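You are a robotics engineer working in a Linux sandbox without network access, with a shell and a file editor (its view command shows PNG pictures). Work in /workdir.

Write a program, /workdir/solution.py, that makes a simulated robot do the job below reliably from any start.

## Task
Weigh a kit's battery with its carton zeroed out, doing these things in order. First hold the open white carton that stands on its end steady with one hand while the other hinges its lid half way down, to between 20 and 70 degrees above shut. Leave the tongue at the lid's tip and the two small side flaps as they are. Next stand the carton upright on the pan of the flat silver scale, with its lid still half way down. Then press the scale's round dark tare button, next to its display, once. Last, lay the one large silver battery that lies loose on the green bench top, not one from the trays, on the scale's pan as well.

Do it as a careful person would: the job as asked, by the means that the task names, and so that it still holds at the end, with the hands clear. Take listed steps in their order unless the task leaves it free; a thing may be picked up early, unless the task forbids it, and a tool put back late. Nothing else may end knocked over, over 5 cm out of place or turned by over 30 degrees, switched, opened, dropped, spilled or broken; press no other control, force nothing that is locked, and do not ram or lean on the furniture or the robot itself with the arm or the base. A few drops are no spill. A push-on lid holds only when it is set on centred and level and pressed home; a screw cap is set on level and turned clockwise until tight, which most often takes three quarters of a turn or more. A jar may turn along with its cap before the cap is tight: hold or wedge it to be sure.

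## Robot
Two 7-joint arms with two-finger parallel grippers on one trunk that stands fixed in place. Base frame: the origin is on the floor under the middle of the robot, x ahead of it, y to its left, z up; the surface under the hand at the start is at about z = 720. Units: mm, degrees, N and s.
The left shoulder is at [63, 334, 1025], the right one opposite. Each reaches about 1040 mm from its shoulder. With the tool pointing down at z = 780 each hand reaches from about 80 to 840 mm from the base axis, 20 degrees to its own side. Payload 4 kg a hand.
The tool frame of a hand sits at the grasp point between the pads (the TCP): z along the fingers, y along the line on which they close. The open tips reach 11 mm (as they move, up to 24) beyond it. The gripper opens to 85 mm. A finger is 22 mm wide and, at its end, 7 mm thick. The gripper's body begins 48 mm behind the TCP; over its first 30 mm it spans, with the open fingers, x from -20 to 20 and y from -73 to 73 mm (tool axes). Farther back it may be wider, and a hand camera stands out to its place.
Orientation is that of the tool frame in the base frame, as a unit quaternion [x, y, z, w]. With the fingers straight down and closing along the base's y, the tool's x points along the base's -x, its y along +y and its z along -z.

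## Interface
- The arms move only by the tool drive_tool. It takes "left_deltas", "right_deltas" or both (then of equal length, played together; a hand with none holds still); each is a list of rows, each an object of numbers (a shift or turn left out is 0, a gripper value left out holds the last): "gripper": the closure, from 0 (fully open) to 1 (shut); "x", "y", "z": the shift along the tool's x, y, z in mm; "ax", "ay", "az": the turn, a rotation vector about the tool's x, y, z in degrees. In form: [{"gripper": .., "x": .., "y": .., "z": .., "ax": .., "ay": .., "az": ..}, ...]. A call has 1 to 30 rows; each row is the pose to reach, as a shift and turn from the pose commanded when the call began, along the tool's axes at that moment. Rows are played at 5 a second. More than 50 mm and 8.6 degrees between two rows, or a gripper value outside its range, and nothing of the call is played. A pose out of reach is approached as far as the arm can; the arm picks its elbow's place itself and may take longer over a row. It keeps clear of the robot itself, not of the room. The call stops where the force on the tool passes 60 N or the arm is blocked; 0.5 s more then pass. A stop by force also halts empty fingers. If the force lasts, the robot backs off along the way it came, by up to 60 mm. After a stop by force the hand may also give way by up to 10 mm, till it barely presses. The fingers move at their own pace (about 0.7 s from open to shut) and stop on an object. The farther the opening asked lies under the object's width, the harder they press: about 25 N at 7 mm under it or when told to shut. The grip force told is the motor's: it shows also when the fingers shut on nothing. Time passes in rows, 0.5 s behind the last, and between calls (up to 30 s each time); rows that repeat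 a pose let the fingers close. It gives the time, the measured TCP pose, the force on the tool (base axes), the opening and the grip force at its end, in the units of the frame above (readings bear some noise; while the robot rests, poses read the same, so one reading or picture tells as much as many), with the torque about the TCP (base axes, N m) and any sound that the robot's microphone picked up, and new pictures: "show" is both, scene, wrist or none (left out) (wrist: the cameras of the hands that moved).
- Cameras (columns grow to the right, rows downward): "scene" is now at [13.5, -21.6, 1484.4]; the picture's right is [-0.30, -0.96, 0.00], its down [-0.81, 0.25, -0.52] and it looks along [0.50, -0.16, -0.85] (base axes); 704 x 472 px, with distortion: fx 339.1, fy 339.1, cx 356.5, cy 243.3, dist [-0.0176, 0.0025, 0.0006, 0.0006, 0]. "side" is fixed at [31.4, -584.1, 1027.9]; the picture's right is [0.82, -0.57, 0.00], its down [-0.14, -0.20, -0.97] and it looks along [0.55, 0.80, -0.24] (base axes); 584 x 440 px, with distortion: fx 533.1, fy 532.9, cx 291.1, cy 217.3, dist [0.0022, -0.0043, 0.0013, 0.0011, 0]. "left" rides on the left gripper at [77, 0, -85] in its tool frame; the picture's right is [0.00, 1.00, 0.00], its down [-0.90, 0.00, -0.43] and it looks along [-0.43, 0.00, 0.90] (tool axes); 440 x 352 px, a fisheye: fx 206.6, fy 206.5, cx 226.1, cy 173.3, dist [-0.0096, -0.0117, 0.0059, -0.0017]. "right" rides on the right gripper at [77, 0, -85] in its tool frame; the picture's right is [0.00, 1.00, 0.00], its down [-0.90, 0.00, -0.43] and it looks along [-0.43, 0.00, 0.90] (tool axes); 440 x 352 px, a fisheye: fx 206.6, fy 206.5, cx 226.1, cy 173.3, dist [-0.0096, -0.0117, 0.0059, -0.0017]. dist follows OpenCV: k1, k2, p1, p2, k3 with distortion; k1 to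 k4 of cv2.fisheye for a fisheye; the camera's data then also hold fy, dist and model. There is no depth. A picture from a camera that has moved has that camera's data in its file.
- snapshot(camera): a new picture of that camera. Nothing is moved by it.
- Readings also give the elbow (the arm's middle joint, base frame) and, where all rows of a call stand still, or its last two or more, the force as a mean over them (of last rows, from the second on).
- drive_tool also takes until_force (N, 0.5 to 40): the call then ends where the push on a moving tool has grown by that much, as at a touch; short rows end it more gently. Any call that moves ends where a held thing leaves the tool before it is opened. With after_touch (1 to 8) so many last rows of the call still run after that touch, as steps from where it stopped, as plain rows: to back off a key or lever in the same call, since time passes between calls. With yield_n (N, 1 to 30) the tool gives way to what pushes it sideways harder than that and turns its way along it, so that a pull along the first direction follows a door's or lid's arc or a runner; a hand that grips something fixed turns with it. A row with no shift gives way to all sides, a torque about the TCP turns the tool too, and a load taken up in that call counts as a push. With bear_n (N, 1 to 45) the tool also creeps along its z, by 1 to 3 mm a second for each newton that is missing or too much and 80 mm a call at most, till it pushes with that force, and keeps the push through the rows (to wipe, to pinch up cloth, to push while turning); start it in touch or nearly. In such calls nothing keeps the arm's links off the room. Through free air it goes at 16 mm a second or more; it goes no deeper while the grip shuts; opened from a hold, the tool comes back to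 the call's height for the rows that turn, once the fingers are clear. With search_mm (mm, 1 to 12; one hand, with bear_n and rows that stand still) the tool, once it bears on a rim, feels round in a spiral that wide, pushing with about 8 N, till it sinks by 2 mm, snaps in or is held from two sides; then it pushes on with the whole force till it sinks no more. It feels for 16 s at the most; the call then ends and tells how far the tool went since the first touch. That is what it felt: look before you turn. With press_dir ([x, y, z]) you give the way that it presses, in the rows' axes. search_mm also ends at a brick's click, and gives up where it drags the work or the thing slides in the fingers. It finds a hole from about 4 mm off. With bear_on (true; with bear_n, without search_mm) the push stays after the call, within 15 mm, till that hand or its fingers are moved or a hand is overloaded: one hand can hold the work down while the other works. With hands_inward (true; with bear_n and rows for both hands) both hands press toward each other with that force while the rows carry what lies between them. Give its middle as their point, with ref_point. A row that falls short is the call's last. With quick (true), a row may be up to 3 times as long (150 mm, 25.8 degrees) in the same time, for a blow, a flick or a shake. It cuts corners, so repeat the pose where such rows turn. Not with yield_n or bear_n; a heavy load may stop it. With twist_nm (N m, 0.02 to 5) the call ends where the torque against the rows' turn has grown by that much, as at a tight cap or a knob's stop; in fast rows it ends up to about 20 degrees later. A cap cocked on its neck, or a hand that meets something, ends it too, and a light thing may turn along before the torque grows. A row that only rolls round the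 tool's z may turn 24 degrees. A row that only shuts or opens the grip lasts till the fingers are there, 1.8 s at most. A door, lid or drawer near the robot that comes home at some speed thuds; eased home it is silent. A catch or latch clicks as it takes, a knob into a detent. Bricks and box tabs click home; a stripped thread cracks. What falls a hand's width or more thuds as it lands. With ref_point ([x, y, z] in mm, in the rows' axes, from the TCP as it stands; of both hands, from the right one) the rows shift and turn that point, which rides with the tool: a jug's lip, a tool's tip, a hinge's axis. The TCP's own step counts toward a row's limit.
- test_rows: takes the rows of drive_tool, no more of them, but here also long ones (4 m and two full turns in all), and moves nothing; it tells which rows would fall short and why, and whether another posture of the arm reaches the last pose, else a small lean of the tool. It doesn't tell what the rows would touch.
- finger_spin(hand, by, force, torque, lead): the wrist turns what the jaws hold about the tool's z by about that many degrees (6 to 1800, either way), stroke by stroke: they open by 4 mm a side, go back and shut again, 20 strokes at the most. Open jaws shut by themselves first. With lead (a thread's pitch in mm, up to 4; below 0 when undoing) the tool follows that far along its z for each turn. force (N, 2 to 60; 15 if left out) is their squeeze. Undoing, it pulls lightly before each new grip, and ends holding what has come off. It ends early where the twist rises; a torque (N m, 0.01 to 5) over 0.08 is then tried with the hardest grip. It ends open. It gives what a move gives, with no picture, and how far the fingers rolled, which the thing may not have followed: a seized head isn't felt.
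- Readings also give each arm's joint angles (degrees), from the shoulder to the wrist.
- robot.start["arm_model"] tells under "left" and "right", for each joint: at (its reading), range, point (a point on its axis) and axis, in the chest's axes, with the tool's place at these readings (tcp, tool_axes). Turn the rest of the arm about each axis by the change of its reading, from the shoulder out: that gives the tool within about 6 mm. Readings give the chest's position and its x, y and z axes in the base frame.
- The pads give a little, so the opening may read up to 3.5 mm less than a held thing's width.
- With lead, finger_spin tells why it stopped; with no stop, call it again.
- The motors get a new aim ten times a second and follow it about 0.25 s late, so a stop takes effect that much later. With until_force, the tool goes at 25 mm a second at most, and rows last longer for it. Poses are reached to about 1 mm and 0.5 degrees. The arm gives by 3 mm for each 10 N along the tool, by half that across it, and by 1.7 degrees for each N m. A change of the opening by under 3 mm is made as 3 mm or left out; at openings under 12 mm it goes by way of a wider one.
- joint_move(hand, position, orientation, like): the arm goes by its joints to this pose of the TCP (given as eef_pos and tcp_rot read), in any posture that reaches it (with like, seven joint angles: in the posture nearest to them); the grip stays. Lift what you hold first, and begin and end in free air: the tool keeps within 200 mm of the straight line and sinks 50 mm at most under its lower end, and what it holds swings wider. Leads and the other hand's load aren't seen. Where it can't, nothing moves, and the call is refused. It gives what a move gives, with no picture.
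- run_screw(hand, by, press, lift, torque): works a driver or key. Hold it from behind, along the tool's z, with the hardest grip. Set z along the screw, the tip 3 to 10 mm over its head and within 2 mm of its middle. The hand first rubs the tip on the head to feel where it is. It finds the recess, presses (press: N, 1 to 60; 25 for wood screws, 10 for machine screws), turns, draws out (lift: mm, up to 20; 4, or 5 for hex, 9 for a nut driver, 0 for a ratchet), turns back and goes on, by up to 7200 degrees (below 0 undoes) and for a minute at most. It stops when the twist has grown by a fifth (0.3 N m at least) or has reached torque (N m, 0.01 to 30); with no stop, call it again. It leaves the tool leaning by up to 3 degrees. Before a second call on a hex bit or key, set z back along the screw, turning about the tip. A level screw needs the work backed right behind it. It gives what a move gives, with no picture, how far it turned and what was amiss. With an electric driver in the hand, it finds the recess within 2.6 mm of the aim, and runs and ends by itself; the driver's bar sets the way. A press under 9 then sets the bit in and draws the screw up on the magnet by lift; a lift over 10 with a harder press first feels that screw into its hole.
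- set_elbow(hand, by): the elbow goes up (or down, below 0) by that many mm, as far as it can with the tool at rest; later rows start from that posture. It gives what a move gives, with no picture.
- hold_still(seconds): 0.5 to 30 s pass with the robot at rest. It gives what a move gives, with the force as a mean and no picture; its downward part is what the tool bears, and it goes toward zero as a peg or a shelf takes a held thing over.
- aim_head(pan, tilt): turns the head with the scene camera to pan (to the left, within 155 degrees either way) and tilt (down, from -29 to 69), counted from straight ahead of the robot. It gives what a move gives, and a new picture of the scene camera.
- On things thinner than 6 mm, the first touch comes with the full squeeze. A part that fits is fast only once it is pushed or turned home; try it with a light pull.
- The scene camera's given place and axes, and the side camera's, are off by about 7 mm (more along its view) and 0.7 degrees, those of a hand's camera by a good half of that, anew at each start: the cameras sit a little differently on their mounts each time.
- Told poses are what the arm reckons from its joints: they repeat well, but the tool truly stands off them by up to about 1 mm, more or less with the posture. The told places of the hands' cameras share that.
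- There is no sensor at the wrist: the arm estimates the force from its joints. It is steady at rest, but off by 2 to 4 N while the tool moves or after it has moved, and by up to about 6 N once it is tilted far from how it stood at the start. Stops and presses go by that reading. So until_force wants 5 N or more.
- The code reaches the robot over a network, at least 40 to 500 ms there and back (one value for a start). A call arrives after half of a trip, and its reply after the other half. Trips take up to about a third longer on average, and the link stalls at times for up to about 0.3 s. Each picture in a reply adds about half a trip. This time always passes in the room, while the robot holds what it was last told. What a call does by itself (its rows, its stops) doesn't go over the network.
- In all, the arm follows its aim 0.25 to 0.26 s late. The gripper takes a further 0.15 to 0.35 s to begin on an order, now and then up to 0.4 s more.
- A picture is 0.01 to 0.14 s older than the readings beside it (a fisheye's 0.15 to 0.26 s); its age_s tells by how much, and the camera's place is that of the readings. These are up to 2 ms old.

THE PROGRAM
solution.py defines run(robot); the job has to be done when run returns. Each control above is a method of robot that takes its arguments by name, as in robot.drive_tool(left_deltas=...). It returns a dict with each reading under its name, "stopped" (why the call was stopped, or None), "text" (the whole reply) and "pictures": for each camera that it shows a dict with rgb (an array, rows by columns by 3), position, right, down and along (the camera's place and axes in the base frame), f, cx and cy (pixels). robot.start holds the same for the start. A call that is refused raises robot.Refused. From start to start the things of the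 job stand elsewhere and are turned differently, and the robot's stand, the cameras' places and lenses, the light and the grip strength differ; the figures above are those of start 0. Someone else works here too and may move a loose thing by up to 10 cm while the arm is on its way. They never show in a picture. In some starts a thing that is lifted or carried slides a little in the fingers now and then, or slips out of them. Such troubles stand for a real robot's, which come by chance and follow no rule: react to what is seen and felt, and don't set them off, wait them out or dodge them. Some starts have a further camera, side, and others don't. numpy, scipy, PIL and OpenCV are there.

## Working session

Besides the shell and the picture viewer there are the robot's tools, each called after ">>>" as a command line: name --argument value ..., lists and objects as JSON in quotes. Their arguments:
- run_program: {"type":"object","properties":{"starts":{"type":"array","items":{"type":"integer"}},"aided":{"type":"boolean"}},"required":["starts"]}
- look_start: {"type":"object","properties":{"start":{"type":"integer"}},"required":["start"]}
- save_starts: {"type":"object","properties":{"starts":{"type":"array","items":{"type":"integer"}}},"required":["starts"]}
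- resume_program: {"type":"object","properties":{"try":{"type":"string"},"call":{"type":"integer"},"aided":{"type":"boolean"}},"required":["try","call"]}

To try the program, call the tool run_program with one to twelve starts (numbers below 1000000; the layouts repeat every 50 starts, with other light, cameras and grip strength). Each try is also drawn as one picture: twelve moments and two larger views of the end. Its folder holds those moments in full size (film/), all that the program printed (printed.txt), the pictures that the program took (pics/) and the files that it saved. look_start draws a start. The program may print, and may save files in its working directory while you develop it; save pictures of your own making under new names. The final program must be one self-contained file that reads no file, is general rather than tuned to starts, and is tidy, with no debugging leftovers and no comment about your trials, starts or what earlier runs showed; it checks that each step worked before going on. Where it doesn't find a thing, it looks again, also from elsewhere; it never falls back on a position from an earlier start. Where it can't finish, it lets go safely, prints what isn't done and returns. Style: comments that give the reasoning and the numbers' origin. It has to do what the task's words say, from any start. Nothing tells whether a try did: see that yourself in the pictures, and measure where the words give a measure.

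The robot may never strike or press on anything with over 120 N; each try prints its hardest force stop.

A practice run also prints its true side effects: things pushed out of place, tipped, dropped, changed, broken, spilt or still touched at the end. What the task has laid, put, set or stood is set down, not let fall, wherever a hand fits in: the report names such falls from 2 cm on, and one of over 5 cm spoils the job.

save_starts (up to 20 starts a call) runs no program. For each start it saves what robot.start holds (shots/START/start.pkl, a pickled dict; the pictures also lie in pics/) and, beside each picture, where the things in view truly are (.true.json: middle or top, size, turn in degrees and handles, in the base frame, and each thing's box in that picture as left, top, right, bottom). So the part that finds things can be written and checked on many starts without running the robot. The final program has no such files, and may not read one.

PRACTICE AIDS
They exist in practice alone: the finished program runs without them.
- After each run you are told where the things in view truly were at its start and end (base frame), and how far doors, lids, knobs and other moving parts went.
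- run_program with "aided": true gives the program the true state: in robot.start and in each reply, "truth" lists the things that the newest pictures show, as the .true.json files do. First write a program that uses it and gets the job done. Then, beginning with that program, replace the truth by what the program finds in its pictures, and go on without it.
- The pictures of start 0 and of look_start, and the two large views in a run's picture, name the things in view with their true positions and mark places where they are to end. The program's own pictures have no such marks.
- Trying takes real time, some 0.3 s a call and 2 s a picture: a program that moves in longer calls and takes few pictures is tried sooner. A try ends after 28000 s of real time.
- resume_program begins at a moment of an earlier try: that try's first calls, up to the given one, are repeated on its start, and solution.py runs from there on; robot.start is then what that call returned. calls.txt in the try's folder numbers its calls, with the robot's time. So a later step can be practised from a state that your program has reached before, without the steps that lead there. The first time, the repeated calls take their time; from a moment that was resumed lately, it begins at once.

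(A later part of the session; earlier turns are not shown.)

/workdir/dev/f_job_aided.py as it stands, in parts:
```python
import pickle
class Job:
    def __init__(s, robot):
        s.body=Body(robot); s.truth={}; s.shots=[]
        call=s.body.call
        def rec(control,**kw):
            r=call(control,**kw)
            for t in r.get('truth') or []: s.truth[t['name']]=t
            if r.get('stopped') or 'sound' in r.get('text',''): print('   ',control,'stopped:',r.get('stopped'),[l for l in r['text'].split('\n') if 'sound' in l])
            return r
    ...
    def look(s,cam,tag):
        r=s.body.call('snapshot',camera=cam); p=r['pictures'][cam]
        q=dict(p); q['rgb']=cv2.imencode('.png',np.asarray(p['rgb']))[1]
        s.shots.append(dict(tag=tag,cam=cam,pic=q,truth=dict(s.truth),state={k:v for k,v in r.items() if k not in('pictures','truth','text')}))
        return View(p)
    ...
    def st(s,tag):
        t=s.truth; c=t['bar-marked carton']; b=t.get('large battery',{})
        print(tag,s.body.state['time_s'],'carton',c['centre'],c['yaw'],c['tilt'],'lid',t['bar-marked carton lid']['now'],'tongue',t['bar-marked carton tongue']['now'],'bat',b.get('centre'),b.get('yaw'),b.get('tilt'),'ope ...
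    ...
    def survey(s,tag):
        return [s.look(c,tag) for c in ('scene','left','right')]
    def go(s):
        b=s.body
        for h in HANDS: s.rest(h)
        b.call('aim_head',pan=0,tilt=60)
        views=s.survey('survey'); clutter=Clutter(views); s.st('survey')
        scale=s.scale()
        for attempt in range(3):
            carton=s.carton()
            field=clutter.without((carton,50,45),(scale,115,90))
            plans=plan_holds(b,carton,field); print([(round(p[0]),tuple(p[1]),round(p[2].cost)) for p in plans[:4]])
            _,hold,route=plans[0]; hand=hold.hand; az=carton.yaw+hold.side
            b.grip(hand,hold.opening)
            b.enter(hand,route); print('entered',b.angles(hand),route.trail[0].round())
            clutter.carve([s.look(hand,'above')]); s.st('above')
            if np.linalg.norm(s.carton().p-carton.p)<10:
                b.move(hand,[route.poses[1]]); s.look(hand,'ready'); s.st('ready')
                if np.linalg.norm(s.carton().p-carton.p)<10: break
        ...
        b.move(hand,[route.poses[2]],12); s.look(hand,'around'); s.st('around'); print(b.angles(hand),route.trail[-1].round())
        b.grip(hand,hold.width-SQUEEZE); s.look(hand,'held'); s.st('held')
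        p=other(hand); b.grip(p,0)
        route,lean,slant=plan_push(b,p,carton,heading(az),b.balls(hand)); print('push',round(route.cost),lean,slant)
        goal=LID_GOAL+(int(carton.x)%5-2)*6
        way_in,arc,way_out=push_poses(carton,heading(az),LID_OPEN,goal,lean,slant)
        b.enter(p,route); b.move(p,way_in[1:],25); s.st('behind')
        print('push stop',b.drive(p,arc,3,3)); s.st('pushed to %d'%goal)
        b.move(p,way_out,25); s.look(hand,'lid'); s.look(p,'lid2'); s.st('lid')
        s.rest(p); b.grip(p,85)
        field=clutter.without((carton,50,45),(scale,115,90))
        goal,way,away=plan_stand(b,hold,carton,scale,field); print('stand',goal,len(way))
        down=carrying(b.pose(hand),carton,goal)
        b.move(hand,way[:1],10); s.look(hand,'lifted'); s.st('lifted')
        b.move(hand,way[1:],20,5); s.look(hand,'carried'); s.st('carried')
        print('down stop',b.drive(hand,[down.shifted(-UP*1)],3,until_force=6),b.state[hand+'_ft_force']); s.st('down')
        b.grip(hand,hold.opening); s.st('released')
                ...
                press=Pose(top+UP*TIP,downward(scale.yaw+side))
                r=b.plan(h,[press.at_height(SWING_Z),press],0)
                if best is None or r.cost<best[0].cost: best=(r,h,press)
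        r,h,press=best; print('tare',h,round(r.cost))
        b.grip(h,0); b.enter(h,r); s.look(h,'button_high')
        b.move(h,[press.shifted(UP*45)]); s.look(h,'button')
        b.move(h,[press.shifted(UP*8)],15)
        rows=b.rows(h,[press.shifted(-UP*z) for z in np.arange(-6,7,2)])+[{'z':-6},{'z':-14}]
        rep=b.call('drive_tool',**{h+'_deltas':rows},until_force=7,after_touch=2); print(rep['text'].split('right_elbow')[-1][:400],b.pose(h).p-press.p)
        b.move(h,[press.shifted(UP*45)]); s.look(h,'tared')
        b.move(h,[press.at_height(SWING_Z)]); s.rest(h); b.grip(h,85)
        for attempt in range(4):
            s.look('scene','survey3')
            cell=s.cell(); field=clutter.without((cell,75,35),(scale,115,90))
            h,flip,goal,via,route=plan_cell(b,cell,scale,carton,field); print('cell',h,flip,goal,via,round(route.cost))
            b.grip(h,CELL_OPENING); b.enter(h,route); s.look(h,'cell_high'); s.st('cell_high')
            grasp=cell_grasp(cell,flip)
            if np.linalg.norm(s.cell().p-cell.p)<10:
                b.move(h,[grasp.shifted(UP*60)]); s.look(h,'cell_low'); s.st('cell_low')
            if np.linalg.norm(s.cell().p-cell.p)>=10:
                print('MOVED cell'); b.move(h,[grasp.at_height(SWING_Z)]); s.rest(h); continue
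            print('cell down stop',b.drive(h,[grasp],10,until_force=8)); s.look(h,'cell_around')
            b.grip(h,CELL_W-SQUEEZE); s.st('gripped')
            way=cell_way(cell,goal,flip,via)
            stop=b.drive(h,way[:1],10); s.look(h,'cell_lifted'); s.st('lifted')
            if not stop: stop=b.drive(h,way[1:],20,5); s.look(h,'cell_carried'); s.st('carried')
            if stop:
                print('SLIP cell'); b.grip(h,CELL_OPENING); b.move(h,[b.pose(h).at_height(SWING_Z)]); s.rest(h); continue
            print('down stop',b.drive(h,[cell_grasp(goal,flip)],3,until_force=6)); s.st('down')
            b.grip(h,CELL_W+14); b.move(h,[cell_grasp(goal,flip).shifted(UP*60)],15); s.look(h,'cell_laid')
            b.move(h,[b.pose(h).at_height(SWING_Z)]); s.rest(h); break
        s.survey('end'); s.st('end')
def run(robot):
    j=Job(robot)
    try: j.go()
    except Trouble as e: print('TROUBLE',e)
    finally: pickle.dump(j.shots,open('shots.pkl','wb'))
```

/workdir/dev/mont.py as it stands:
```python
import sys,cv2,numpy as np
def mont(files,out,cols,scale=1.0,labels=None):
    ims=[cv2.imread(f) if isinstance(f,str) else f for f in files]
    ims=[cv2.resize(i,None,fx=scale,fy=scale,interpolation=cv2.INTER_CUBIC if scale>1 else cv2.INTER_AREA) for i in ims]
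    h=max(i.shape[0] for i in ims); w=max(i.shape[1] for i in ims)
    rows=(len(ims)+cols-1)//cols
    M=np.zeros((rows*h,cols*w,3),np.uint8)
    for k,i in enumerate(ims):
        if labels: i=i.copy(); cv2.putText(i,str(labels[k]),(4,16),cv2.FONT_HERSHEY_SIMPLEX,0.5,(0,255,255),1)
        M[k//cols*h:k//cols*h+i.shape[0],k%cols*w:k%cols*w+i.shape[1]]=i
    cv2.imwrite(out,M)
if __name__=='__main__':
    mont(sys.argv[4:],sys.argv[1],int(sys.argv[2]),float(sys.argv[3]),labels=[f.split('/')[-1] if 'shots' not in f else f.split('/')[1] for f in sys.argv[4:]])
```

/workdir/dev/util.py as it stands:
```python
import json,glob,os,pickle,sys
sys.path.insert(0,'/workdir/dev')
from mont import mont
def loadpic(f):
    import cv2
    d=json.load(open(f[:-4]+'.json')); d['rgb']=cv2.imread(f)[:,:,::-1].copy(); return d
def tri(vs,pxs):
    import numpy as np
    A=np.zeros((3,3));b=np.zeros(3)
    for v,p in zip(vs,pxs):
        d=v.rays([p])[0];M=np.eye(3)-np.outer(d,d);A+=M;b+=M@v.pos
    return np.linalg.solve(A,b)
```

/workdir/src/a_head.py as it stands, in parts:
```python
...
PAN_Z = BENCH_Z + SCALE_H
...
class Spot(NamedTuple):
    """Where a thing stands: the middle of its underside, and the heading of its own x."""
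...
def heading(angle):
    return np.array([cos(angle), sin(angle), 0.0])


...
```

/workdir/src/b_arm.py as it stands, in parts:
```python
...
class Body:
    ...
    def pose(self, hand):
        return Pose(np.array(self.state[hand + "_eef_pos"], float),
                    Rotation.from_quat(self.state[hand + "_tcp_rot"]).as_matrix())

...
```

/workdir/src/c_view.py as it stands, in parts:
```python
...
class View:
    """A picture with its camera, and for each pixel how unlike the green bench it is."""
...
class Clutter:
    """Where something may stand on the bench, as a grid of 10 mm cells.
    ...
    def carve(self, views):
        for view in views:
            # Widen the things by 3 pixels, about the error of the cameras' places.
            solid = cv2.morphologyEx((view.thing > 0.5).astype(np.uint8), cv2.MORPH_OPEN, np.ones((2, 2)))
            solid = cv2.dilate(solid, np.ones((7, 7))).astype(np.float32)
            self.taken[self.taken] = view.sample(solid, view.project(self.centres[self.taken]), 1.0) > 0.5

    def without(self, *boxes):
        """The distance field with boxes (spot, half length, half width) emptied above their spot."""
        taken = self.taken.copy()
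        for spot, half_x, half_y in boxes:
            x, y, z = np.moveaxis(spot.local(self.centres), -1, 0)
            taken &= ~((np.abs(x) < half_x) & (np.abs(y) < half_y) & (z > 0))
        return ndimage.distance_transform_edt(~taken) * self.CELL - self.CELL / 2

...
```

>>> run_program --starts '[1]' --aided true

```text
start 1: the program ran to its end; ended at 126 s after 96 calls; force stops 0; side effects: none; picture: runs/006_start1/film.png
truly, at the start (base frame, mm): bar-marked carton middle [401.0, 59.0, 769.0], turned 65.0 degrees; bar-marked carton lid middle [387.0, 66.0, 827.0], turned to 118.0 degrees (shut 0.0, open 150.0); packing scale pan top [618.0, 80.0, 738.0], turned -90.0 degrees; packing scale tare button middle [514.0, 25.0, 739.0], slid to -0.0 (shut 0.0, open 2.0); large battery middle [341.0, -131.0, 724.0], turned 171.0 degrees; rubber stamp middle [530.0, -80.0, 759.0], turned 95.0 degrees; bar-marked carton tongue middle [380.0, 69.0, 841.0], turned to 106.0 degrees (shut 18.0, open 108.0); ink pad middle [580.0, -200.0, 728.0], turned 90.0 degrees; bar-marked carton plain-side flap middle [413.0, 89.0, 824.0], turned to 100.0 degrees (shut 0.0, open 120.0); kit tub lid middle [560.0, -385.0, 826.0], turned 90.0 degrees; bar-marked carton seam-side flap middle [386.0, 31.0, 824.0], turned to 100.0 degrees (shut 0.0, open 120.0); clear kit tub middle [560.0, -385.0, 770.0], turned 90.0 degrees; parts scoop middle [720.0, -65.0, 741.0], turned -175.0 degrees; lot card middle [750.0, -200.0, 720.0], turned 99.0 degrees; packing scale middle [600.0, 80.0, 729.0], turned -90.0 degrees; sealed kit carton middle [530.0, 300.0, 731.0], turned 170.0 degrees
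truly, at the end (base frame, mm): bar-marked carton middle [657.0, 106.0, 787.0], turned 80.0 degrees; bar-marked carton lid middle [653.0, 107.0, 844.0], turned to 49.5 degrees (shut 0.0, open 150.0); packing scale pan top [618.0, 80.0, 738.0], turned -90.0 degrees; packing scale tare button middle [514.0, 25.0, 739.0], slid to -0.0 (shut 0.0, open 2.0); large battery middle [587.0, 68.0, 742.0], turned 75.0 degrees; kit tub lid middle [560.0, -385.0, 826.0], turned 90.0 degrees; sealed kit carton middle [530.0, 300.0, 731.0], turned 170.0 degrees; sealed kit carton middle [520.0, 430.0, 731.0], turned -175.0 degrees; rubber stamp middle [530.0, -80.0, 759.0], turned 95.0 degrees; clear kit tub middle [560.0, -385.0, 770.0], turned 90.0 degrees; ink pad middle [580.0, -200.0, 728.0], turned 90.0 degrees; tester power switch middle [355.0, 597.0, 768.0], slid to -0.0 (shut 0.0, open 12.0); bar-marked carton plain-side flap middle [661.0, 138.0, 842.0], turned to 99.6 degrees (shut 0.0, open 120.0); bar-marked carton tongue middle [663.0, 105.0, 855.0], turned to 106.1 degrees (shut 18.0, open 108.0); test key middle [354.0, 652.0, 765.0], slid to -0.0 (shut 0.0, open 4.0); black parts bag middle [718.0, 381.0, 742.0]
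truly, parts that move: bar-marked carton lid turns from 0 (shut) to 150 (open) degrees: 118 at the start, 48.9 to 118 on the way, 49.5 at the end; packing scale tare button slides from 0 (shut) to 2 (open) mm: -0 at the start, -0 to -0 on the way, -0 at the end; bar-marked carton tongue turns from 18 (shut) to 108 (open) degrees: 106 at the start, 106 to 106.1 on the way, 106.1 at the end; bar-marked carton plain-side flap turns from 0 (shut) to 120 (open) degrees: 100 at the start, 99.6 to 100 on the way, 99.6 at the end; bar-marked carton seam-side flap turns from 0 (shut) to 120 (open) degrees: 100 at the start, 99.6 to 100 on the way, 99.6 at the end; tester power switch slides from 0 (shut) to 12 (open) mm: -0 at the start, -0 to -0 on the way, -0 at the end; test key slides from 0 (shut) to 4 (open) mm: -0 at the start, -0 to -0 on the way, -0 at the end
.0 12.0
behind 35.8 carton [401.0, 59.0, 769.0] 65.0 0 lid 117.6 tongue 106.0 bat [341.0, -131.0, 724.0] 171.0 0 open 21.8 0.0 16.0 25.6
push stop None
pushed to 37 41.2 carton [401.0, 59.0, 769.0] 65.0 0 lid 48.9 tongue 106.1 bat [341.0, -131.0, 724.0] 171.0 0 open 21.8 0.0 16.2 26.1
lid 43.4 carton [401.0, 59.0, 769.0] 65.0 0 lid 49.0 tongue 106.1 bat [341.0, -131.0, 724.0] 171.0 0 open 21.8 0.0 16.1 26.2
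stand Spot(x=np.float64(656.7840212091909), y=np.float64(105.56082970228532), z=738.0, yaw=80.0) 2
lifted 50.2 carton [401.0, 58.0, 796.0] 65.0 0 lid 49.2 tongue 106.1 bat [341.0, -131.0, 724.0] 171.0 0 open 21.8 85.3 16.3 0.0
carried 53.8 carton [657.0, 105.0, 795.0] 80.0 0 lid 49.4 tongue 106.1 bat [341.0, -131.0, 724.0] 171.0 0 open 21.8 85.3 16.1 0.1
down stop None [1.2, 2.0, 0.7]
down 55.3 carton [657.0, 106.0, 787.0] 80.0 0 lid 49.4 tongue 106.1 bat [341.0, -131.0, 724.0] 171.0 0 open 21.8 85.3 16.0 0.0
released 56.8 carton [657.0, 106.0, 787.0] 80.0 0 lid 49.4 tongue 106.1 bat [341.0, -131.0, 724.0] 171.0 0 open 61.9 85.3 0.1 0.2
away 60.6 carton [657.0, 106.0, 787.0] 80.0 0 lid 49.4 tongue 106.1 bat [341.0, -131.0, 724.0] 171.0 0 open 61.9 85.3 0.1 0.2
tare left 3
: [251.9, -621.0, 1261.0]
left joints allow a turn about the tool's z of: [70.0, -360.0]
chest position: [0.0, 0.0, 1024.8]
chest axes: [[1.0, 0.0, 0.0], [0.0, 1.0, 0.0], [0.0, 0.0, 1.0]]
head pan, tilt: [-0.1, 59.9]
heard: click [ 0.1  0.1 22.1]
cell right 0.0 Spot(x=np.float64(583.0), y=np.float64(52.0), z=np.float64(738.0), yaw=np.float64(75.0)) [380. -20. 755.] 30
cell_high 101.1 carton [657.0, 106.0, 787.0] 80.0 0 lid 49.5 tongue 106.1 bat [341.0, -131.0, 724.0] 171.0 0 open 85.3 52.4 0.0 0.0
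cell_low 103.1 carton [657.0, 106.0, 787.0] 80.0 0 lid 49.5 tongue 106.1 bat [341.0, -131.0, 724.0] 171.0 0 open 85.3 52.4 0.1 0.2
cell down stop None
gripped 108.6 carton [657.0, 106.0, 787.0] 80.0 0 lid 49.5 tongue 106.1 bat [341.0, -131.0, 725.0] 171.0 0 open 85.3 28.9 0.0 16.7
lifted 110.0 carton [657.0, 106.0, 787.0] 80.0 0 lid 49.5 tongue 106.1 bat [341.0, -131.0, 752.0] 171.0 0 open 85.3 28.9 0.2 16.3
carried 115.3 carton [657.0, 106.0, 787.0] 80.0 0 lid 49.5 tongue 106.1 bat [587.0, 68.0, 754.0] 75.0 1 open 85.3 28.9 0.0 17.2
down stop None
down 117.0 carton [657.0, 106.0, 787.0] 80.0 0 lid 49.5 tongue 106.1 bat [587.0, 68.0, 743.0] 75.0 0 open 85.3 28.9 0.0 16.6
end 126.0 carton [657.0, 106.0, 787.0] 80.0 0 lid 49.5 tongue 106.1 bat [587.0, 68.0, 742.0] 75.0 0 open 85.3 43.2 0.1 0.1
```

```bash
cd /workdir; d=$(ls -d runs/*_start1 | tail -1); head -c 3000 $d/printed.txt
```

```text
survey 7.1 carton [401.0, 59.0, 769.0] 65.0 0 lid 118.0 tongue 106.0 bat [341.0, -131.0, 724.0] 171.0 0 open 85.3 85.3 0.0 0.1
[(76, ('left', 180, 34.0), 3), (111, ('left', 180, 24.0), 39), (236, ('right', 90, 34.0), 30), (245, ('right', 90, 24.0), 92)]
entered [-31.8  44.7 -72.6  95.9  14.   63.6  76.6] [-33.  44. -75.  97.  14.  63.  75.]
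above 15.2 carton [401.0, 59.0, 769.0] 65.0 0 lid 118.0 tongue 106.0 bat [341.0, -131.0, 724.0] 171.0 0 open 62.6 85.3 0.1 0.1
ready 17.1 carton [401.0, 59.0, 769.0] 65.0 0 lid 118.0 tongue 106.0 bat [341.0, -131.0, 724.0] 171.0 0 open 62.6 85.3 0.2 0.1
around 19.4 carton [401.0, 59.0, 769.0] 65.0 0 lid 118.0 tongue 106.0 bat [341.0, -131.0, 724.0] 171.0 0 open 62.6 85.3 0.0 0.1
[-32.9  83.  -63.2 102.   19.4  41.3  94.6] [-33.  81. -64. 103.  18.  41.  94.]
held 21.1 carton [401.0, 59.0, 769.0] 65.0 0 lid 118.0 tongue 106.0 bat [341.0, -131.0, 724.0] 171.0 0 open 21.8 85.3 15.8 0.0
push 13 126.0 12.0
behind 35.8 carton [401.0, 59.0, 769.0] 65.0 0 lid 117.6 tongue 106.0 bat [341.0, -131.0, 724.0] 171.0 0 open 21.8 0.0 16.0 25.6
push stop None
pushed to 37 41.2 carton [401.0, 59.0, 769.0] 65.0 0 lid 48.9 tongue 106.1 bat [341.0, -131.0, 724.0] 171.0 0 open 21.8 0.0 16.2 26.1
lid 43.4 carton [401.0, 59.0, 769.0] 65.0 0 lid 49.0 tongue 106.1 bat [341.0, -131.0, 724.0] 171.0 0 open 21.8 0.0 16.1 26.2
stand Spot(x=np.float64(656.7840212091909), y=np.float64(105.56082970228532), z=738.0, yaw=80.0) 2
lifted 50.2 carton [401.0, 58.0, 796.0] 65.0 0 lid 49.2 tongue 106.1 bat [341.0, -131.0, 724.0] 171.0 0 open 21.8 85.3 16.3 0.0
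carried 53.8 carton [657.0, 105.0, 795.0] 80.0 0 lid 49.4 tongue 106.1 bat [341.0, -131.0, 724.0] 171.0 0 open 21.8 85.3 16.1 0.1
down stop None [1.2, 2.0, 0.7]
down 55.3 carton [657.0, 106.0, 787.0] 80.0 0 lid 49.4 tongue 106.1 bat [341.0, -131.0, 724.0] 171.0 0 open 21.8 85.3 16.0 0.0
released 56.8 carton [657.0, 106.0, 787.0] 80.0 0 lid 49.4 tongue 106.1 bat [341.0, -131.0, 724.0] 171.0 0 open 61.9 85.3 0.1 0.2
away 60.6 carton [657.0, 106.0, 787.0] 80.0 0 lid 49.4 tongue 106.1 bat [341.0, -131.0, 724.0] 171.0 0 open 61.9 85.3 0.1 0.2
tare left 3
: [251.9, -621.0, 1261.0]
left joints allow a turn about the tool's z of: [70.0, -360.0]
chest position: [0.0, 0.0, 1024.8]
chest axes: [[1.0, 0.0, 0.0], [0.0, 1.0, 0.0], [0.0, 0.0, 1.0]]
head pan, tilt: [-0.1, 59.9]
heard: click [ 0.1  0.1 22.1]
cell right 0.0 Spot(x=np.float64(583.0), y=np.float64(52.0), z=np.float64(738.0), yaw=np.float64(75.0)) [380. -20. 755.] 30
cell_high 101.1 carton [657.0, 106.0, 787.0] 80.0 0 lid 49.5 tongue 106.1 bat [341.0, -131.0, 724.0] 171.0 0 open 85.3 52.4 0.0 0.0
cell_low 103.1 carton [657.0, 106.0, 787.0] 80.0 0 lid 49.5 tongue 106.1 bat [341.0, -131.0, 724.0] 171.0 0 open 85.3 52.4 0.1 0.2
cell down stop None
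gripped 108.6 carton [657.0, 106.0, 787.0] 80.0 0 lid 49.5 tongue 106.1 bat [341.0, -131.0, 725.0] 171.0 0 open 85.3 28.9 0.0 16.7
lifted 110.0 carton [657.0, 106.0, 787.0] 80.0 0 lid 49.5 tongue 106.1 bat [3
```

```bash
cd /workdir; cat >> dev/util.py <<'E'
def shots(run):
    import cv2
    S=pickle.load(open(run+'/shots.pkl','rb'))
    for s in S: s['pic']['rgb']=cv2.imdecode(s['pic']['rgb'],1)
    return S
E
cat > dev/show.py <<'E'
exec(open('dev/util.py').read())
run=sorted(glob.glob('runs/'+sys.argv[1]))[-1]; S=shots(run); tags=sys.argv[4:]
S=[s for s in S if (not tags and s['cam']!='scene') or s['tag'] in tags or s['tag']+':'+s['cam'] in tags]
mont([s['pic']['rgb'][:,:,::-1] for s in S],'dev/m.png',int(sys.argv[2]),float(sys.argv[3]),labels=[s['tag']+' '+s['cam'] for s in S])
E
python3 dev/show.py '006*' 4 0.9 survey:left survey:right above ready around held lid lid2 carried stood button_high button tared cell_high cell_low cell_carried; ls runs/006_start1; tail -c 600 runs/006_start1/calls.txt; ls -la --time-style=full-iso runs/006_start1
```

```text
calls.txt
film
film.png
pics
printed.txt
shots.pkl
solution.py
rive_tool
69 101.1 s joint_move
70 101.2 s snapshot
71 101.3 s test_rows
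72 103.1 s drive_tool
73 103.1 s snapshot
74 103.2 s test_rows
75 106.4 s drive_tool
76 106.5 s snapshot
77 108.6 s drive_tool
78 108.6 s test_rows
79 110.0 s drive_tool
80 110.0 s snapshot
81 110.2 s test_rows
82 115.3 s drive_tool
83 115.4 s snapshot
84 115.5 s test_rows
85 117.0 s drive_tool
86 118.6 s drive_tool
87 118.7 s test_rows
88 120.4 s drive_tool
89 120.5 s snapshot
90 120.6 s test_rows
91 122.3 s drive_tool
92 122.4 s test_rows
93 126.0 s drive_tool
94 126.1 s snapshot
95 126.2 s snapshot
96 126.3 s snapshot
total 8084
drwxr-xr-x 4 agent agent    4096 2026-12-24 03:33:51.683849342 +0000 .
drwxr-xr-x 6 agent agent    4096 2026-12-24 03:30:51.239857446 +0000 ..
-rw-r--r-- 1 agent agent    1947 1970-01-01 00:00:00.000000000 +0000 calls.txt
drwxr-xr-x 2 agent agent    4096 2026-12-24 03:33:51.671849343 +0000 film
-rw-r--r-- 1 agent agent 1456274 1970-01-01 00:00:00.000000000 +0000 film.png
drwxr-xr-x 2 agent agent    4096 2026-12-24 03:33:42.523718168 +0000 pics
-rw-r--r-- 1 agent agent    3444 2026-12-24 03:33:42.539849753 +0000 printed.txt
-rw-r--r-- 1 agent agent 6752933 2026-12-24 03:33:42.543849753 +0000 shots.pkl
-rw-r--r-- 1 agent agent   40288 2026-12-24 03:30:51.244311384 +0000 solution.py
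```

View /workdir/dev/m.png

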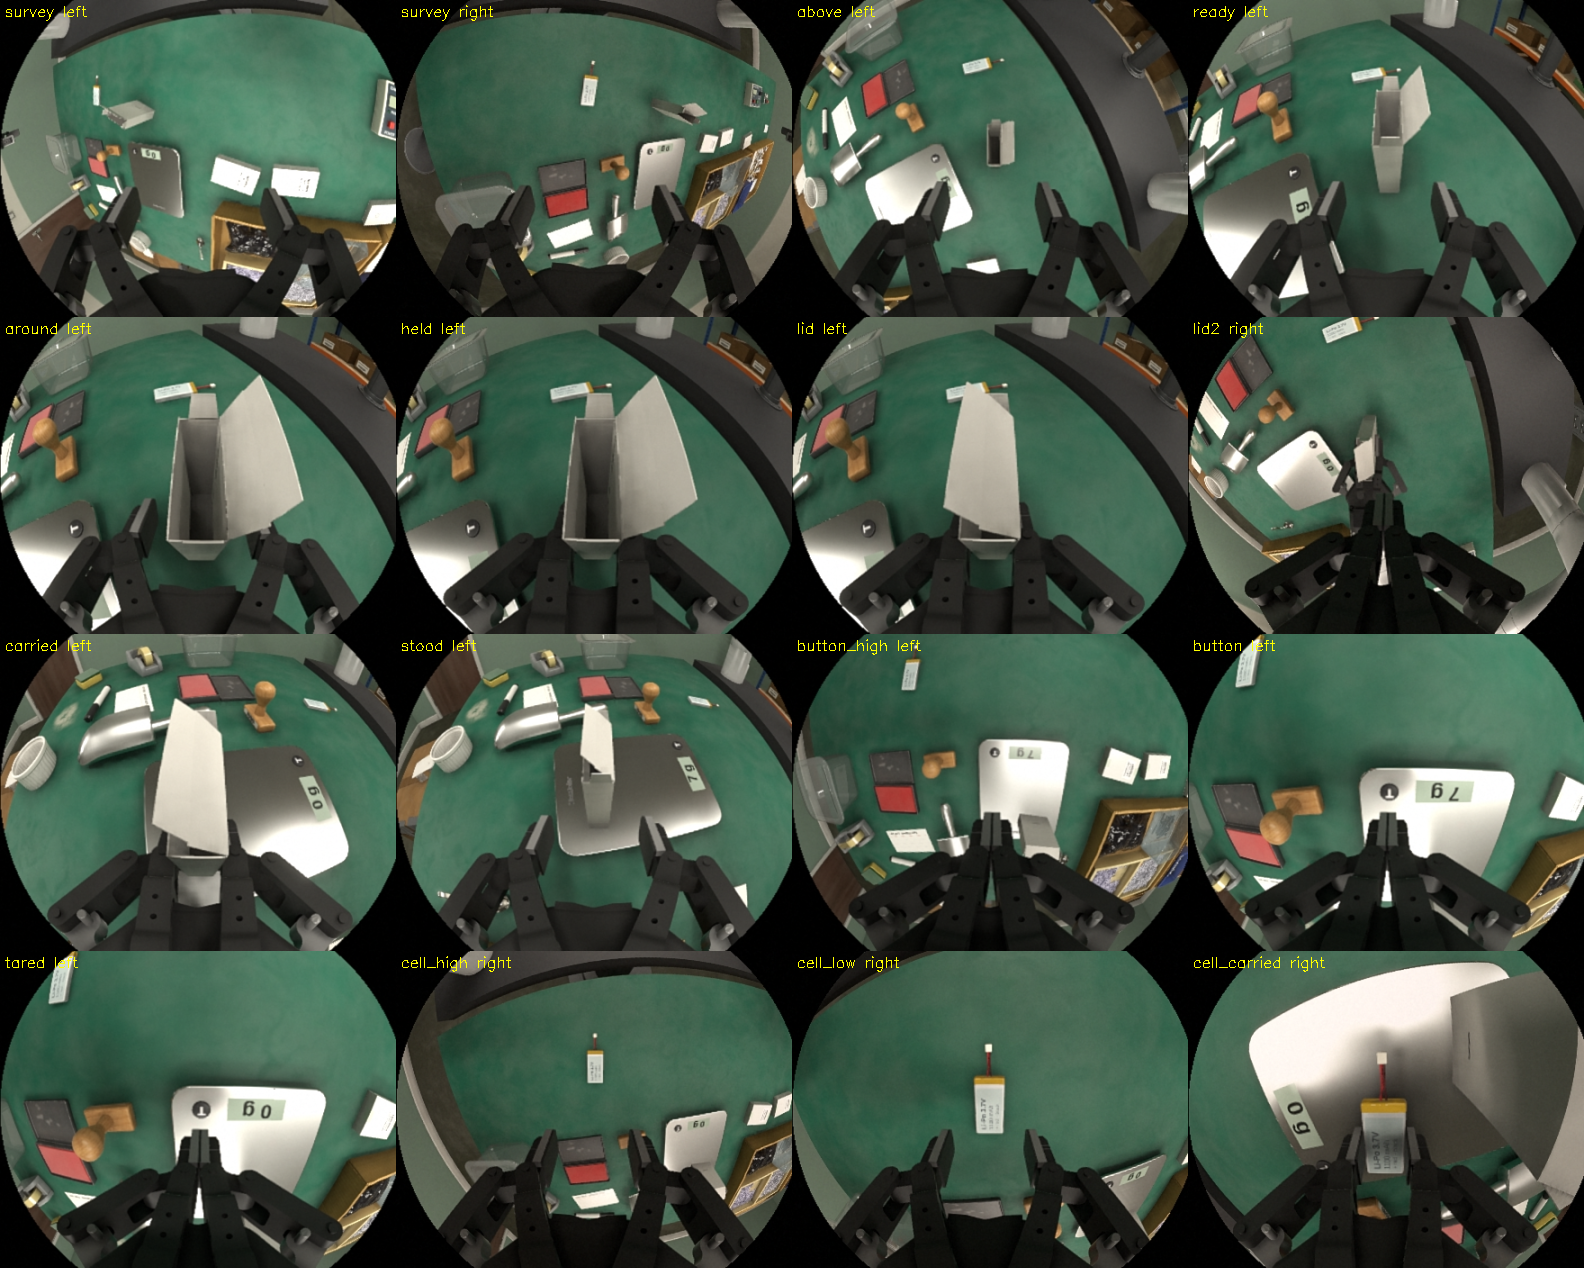

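```bash
cd /workdir; cat > dev/load.py <<'E'
import time
for f in ('a_head','b_arm','c_view','d_find','e_plan'):
    import os
    if os.path.exists(f'/workdir/src/{f}.py'): exec(open(f'/workdir/src/{f}.py').read())
exec(open('/workdir/dev/util.py').read())
np.set_printoptions(precision=1,suppress=True,linewidth=200)
def t_carton(T):
    t=T['bar-marked carton']; return Spot(*t['centre'][:2],t['foot_top_z'][0],t['yaw'])
def t_scale(T):
    t=T['packing scale pan']; yaw=t['yaw']+90; return Spot(*(np.array(t['top'])-heading(yaw)*18)[:2],PAN_Z,yaw)
def t_cell(T):
    t=T['large battery']; return Spot(*(np.array(t['centre'])-heading(t['yaw'])*16)[:2],t['foot_top_z'][0],t['yaw'])
def hmap(taken):
    H=(taken*np.arange(1,13)).max(2)
    return cv2.applyColorMap((H[::-1,::-1]*21).astype(np.uint8),cv2.COLORMAP_JET)
E
cat > dev/t.py <<'E'
exec(open('dev/load.py').read())
S=shots('runs/006_start1')
c=Clutter([View(s['pic']) for s in S if s['tag']=='survey']); a=hmap(c.taken)
c.carve([View(s['pic']) for s in S if s['tag']=='above']); b=hmap(c.taken)
c2=Clutter([View(s['pic']) for s in S if s['tag']=='survey2'])
mont([cv2.resize(x,None,fx=5,fy=5,interpolation=0) for x in (a,b,hmap(c2.taken))]+[S[0]['pic']['rgb'][40:450,60:620,::-1]],'dev/m.png',2,1)
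E
python3 dev/t.py
```

```text
(no output)
```

View /workdir/dev/m.png

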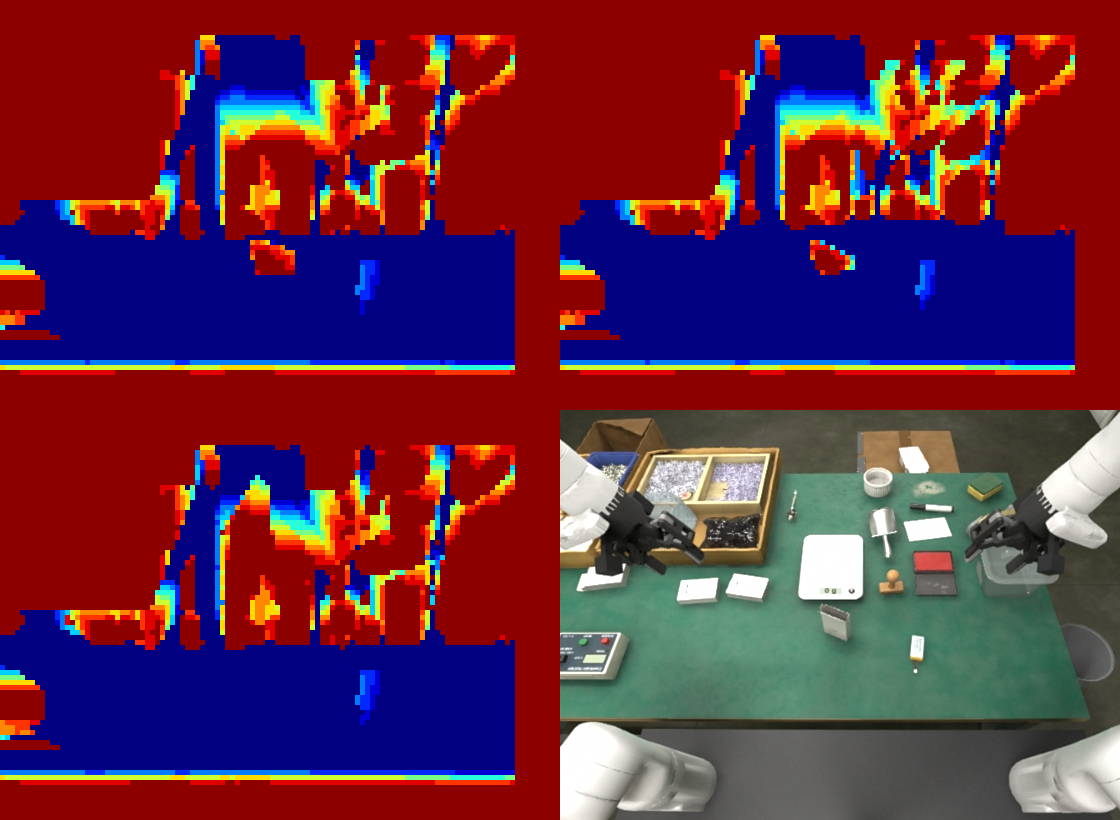

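```bash
cd /workdir; python3 - <<'E'
s=open('src/c_view.py').read()
s=s.replace('''        return ndimage.distance_transform_edt(~taken) * self.CELL - self.CELL / 2''','''        taken = np.logical_and.accumulate(taken, axis=2)     # nothing floats in the air
        return ndimage.distance_transform_edt(~taken) * self.CELL - self.CELL / 2''').replace("& (np.abs(y) < half_y) & (z > 0))","& (np.abs(y) < half_y))").replace("x, y, z = np.moveaxis(spot.local","x, y, _ = np.moveaxis(spot.local").replace("emptied above their spot","emptied")
open('src/c_view.py','w').write(s)
s=open('dev/f_job_aided.py').read()
s=s.replace("import pickle\n","import pickle\nLOG=[]\ndef print(*a): LOG.append(' '.join(map(str,a)))\n").replace("finally: pickle.dump(j.shots,open('shots.pkl','wb'))","finally:\n        pickle.dump(j.shots,open('shots.pkl','wb')); open('log.txt','w').write('\\n'.join(LOG)+'\\n')")
s=s.replace("or 'sound' in r.get('text','')","or 'heard' in r.get('text','')").replace("if 'sound' in l","if 'heard' in l").replace("print(rep['text'].split('right_elbow')[-1][:400],b.pose(h).p-press.p)","print({k:v for k,v in rep.items() if not k.startswith(('left_','right_','chest','head ','truth','text','pictures'))},b.pose(h).p-press.p)")
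s=s.replace("s.survey('end'); s.st('end')","s.look('scene','end'); s.st('end')").replace("s.look(p,'lid2'); ","").replace("s.look(h,'cell_around')","pass").replace("s.look('scene','survey3')","attempt and s.survey('survey3')")
open('dev/f_job_aided.py','w').write(s)
E
cat > dev/t.py <<'E'
exec(open('dev/load.py').read())
S=shots('runs/006_start1'); T=S[2]['truth']
c=Clutter([View(s['pic']) for s in S if s['tag']=='survey']); a=hmap(c.without((t_carton(T),50,45),(t_scale(T),125,100))<0)
c.carve([View(s['pic']) for s in S if s['tag'] in('above','ready')]); b=hmap(c.without((t_carton(T),50,45),(t_scale(T),125,100))<0)
mont([cv2.resize(x,None,fx=5,fy=5,interpolation=0) for x in (a,b)],'dev/m.png',2,1)
E
python3 dev/t.py; sed -i 's/(scale,115,90)/(scale,125,100)/g' dev/f_job_aided.py;  cat src/a_head.py src/b_arm.py src/c_view.py src/e_plan.py dev/f_job_aided.py > solution.py
```

```text
(no output)
```

View /workdir/dev/m.png

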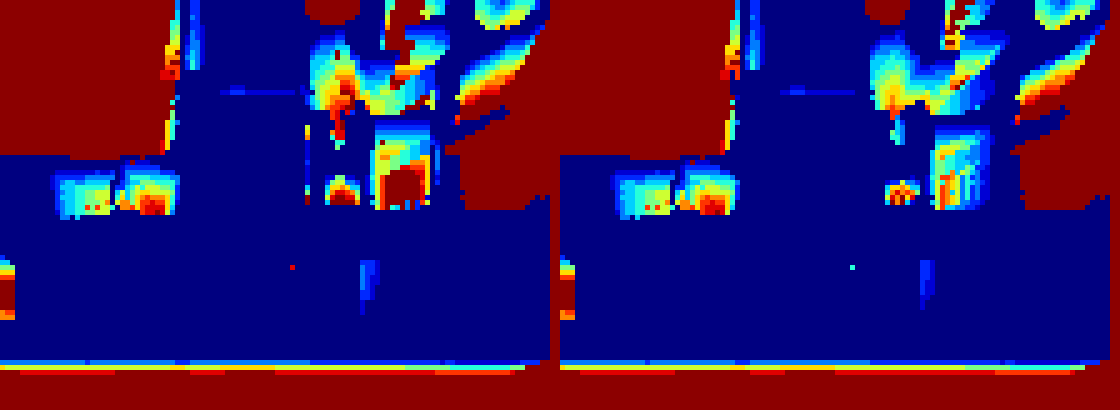

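```bash
cd /workdir; python3 - <<'E'
s=open('src/c_view.py').read()
s=s.replace('''     # nothing floats in the air
''','''     # nothing floats in the air
        taken = ndimage.binary_opening(taken, np.ones((2, 2, 1)))    # slivers are no things
''')
open('src/c_view.py','w').write(s)
E
sed -i 's/(scale,125,100)/(scale,130,105)/g; s/(carton,50,45)/(carton,60,55)/g' dev/f_job_aided.py;  cat src/a_head.py src/b_arm.py src/c_view.py src/e_plan.py dev/f_job_aided.py > solution.py
```

```text
(no output)
```

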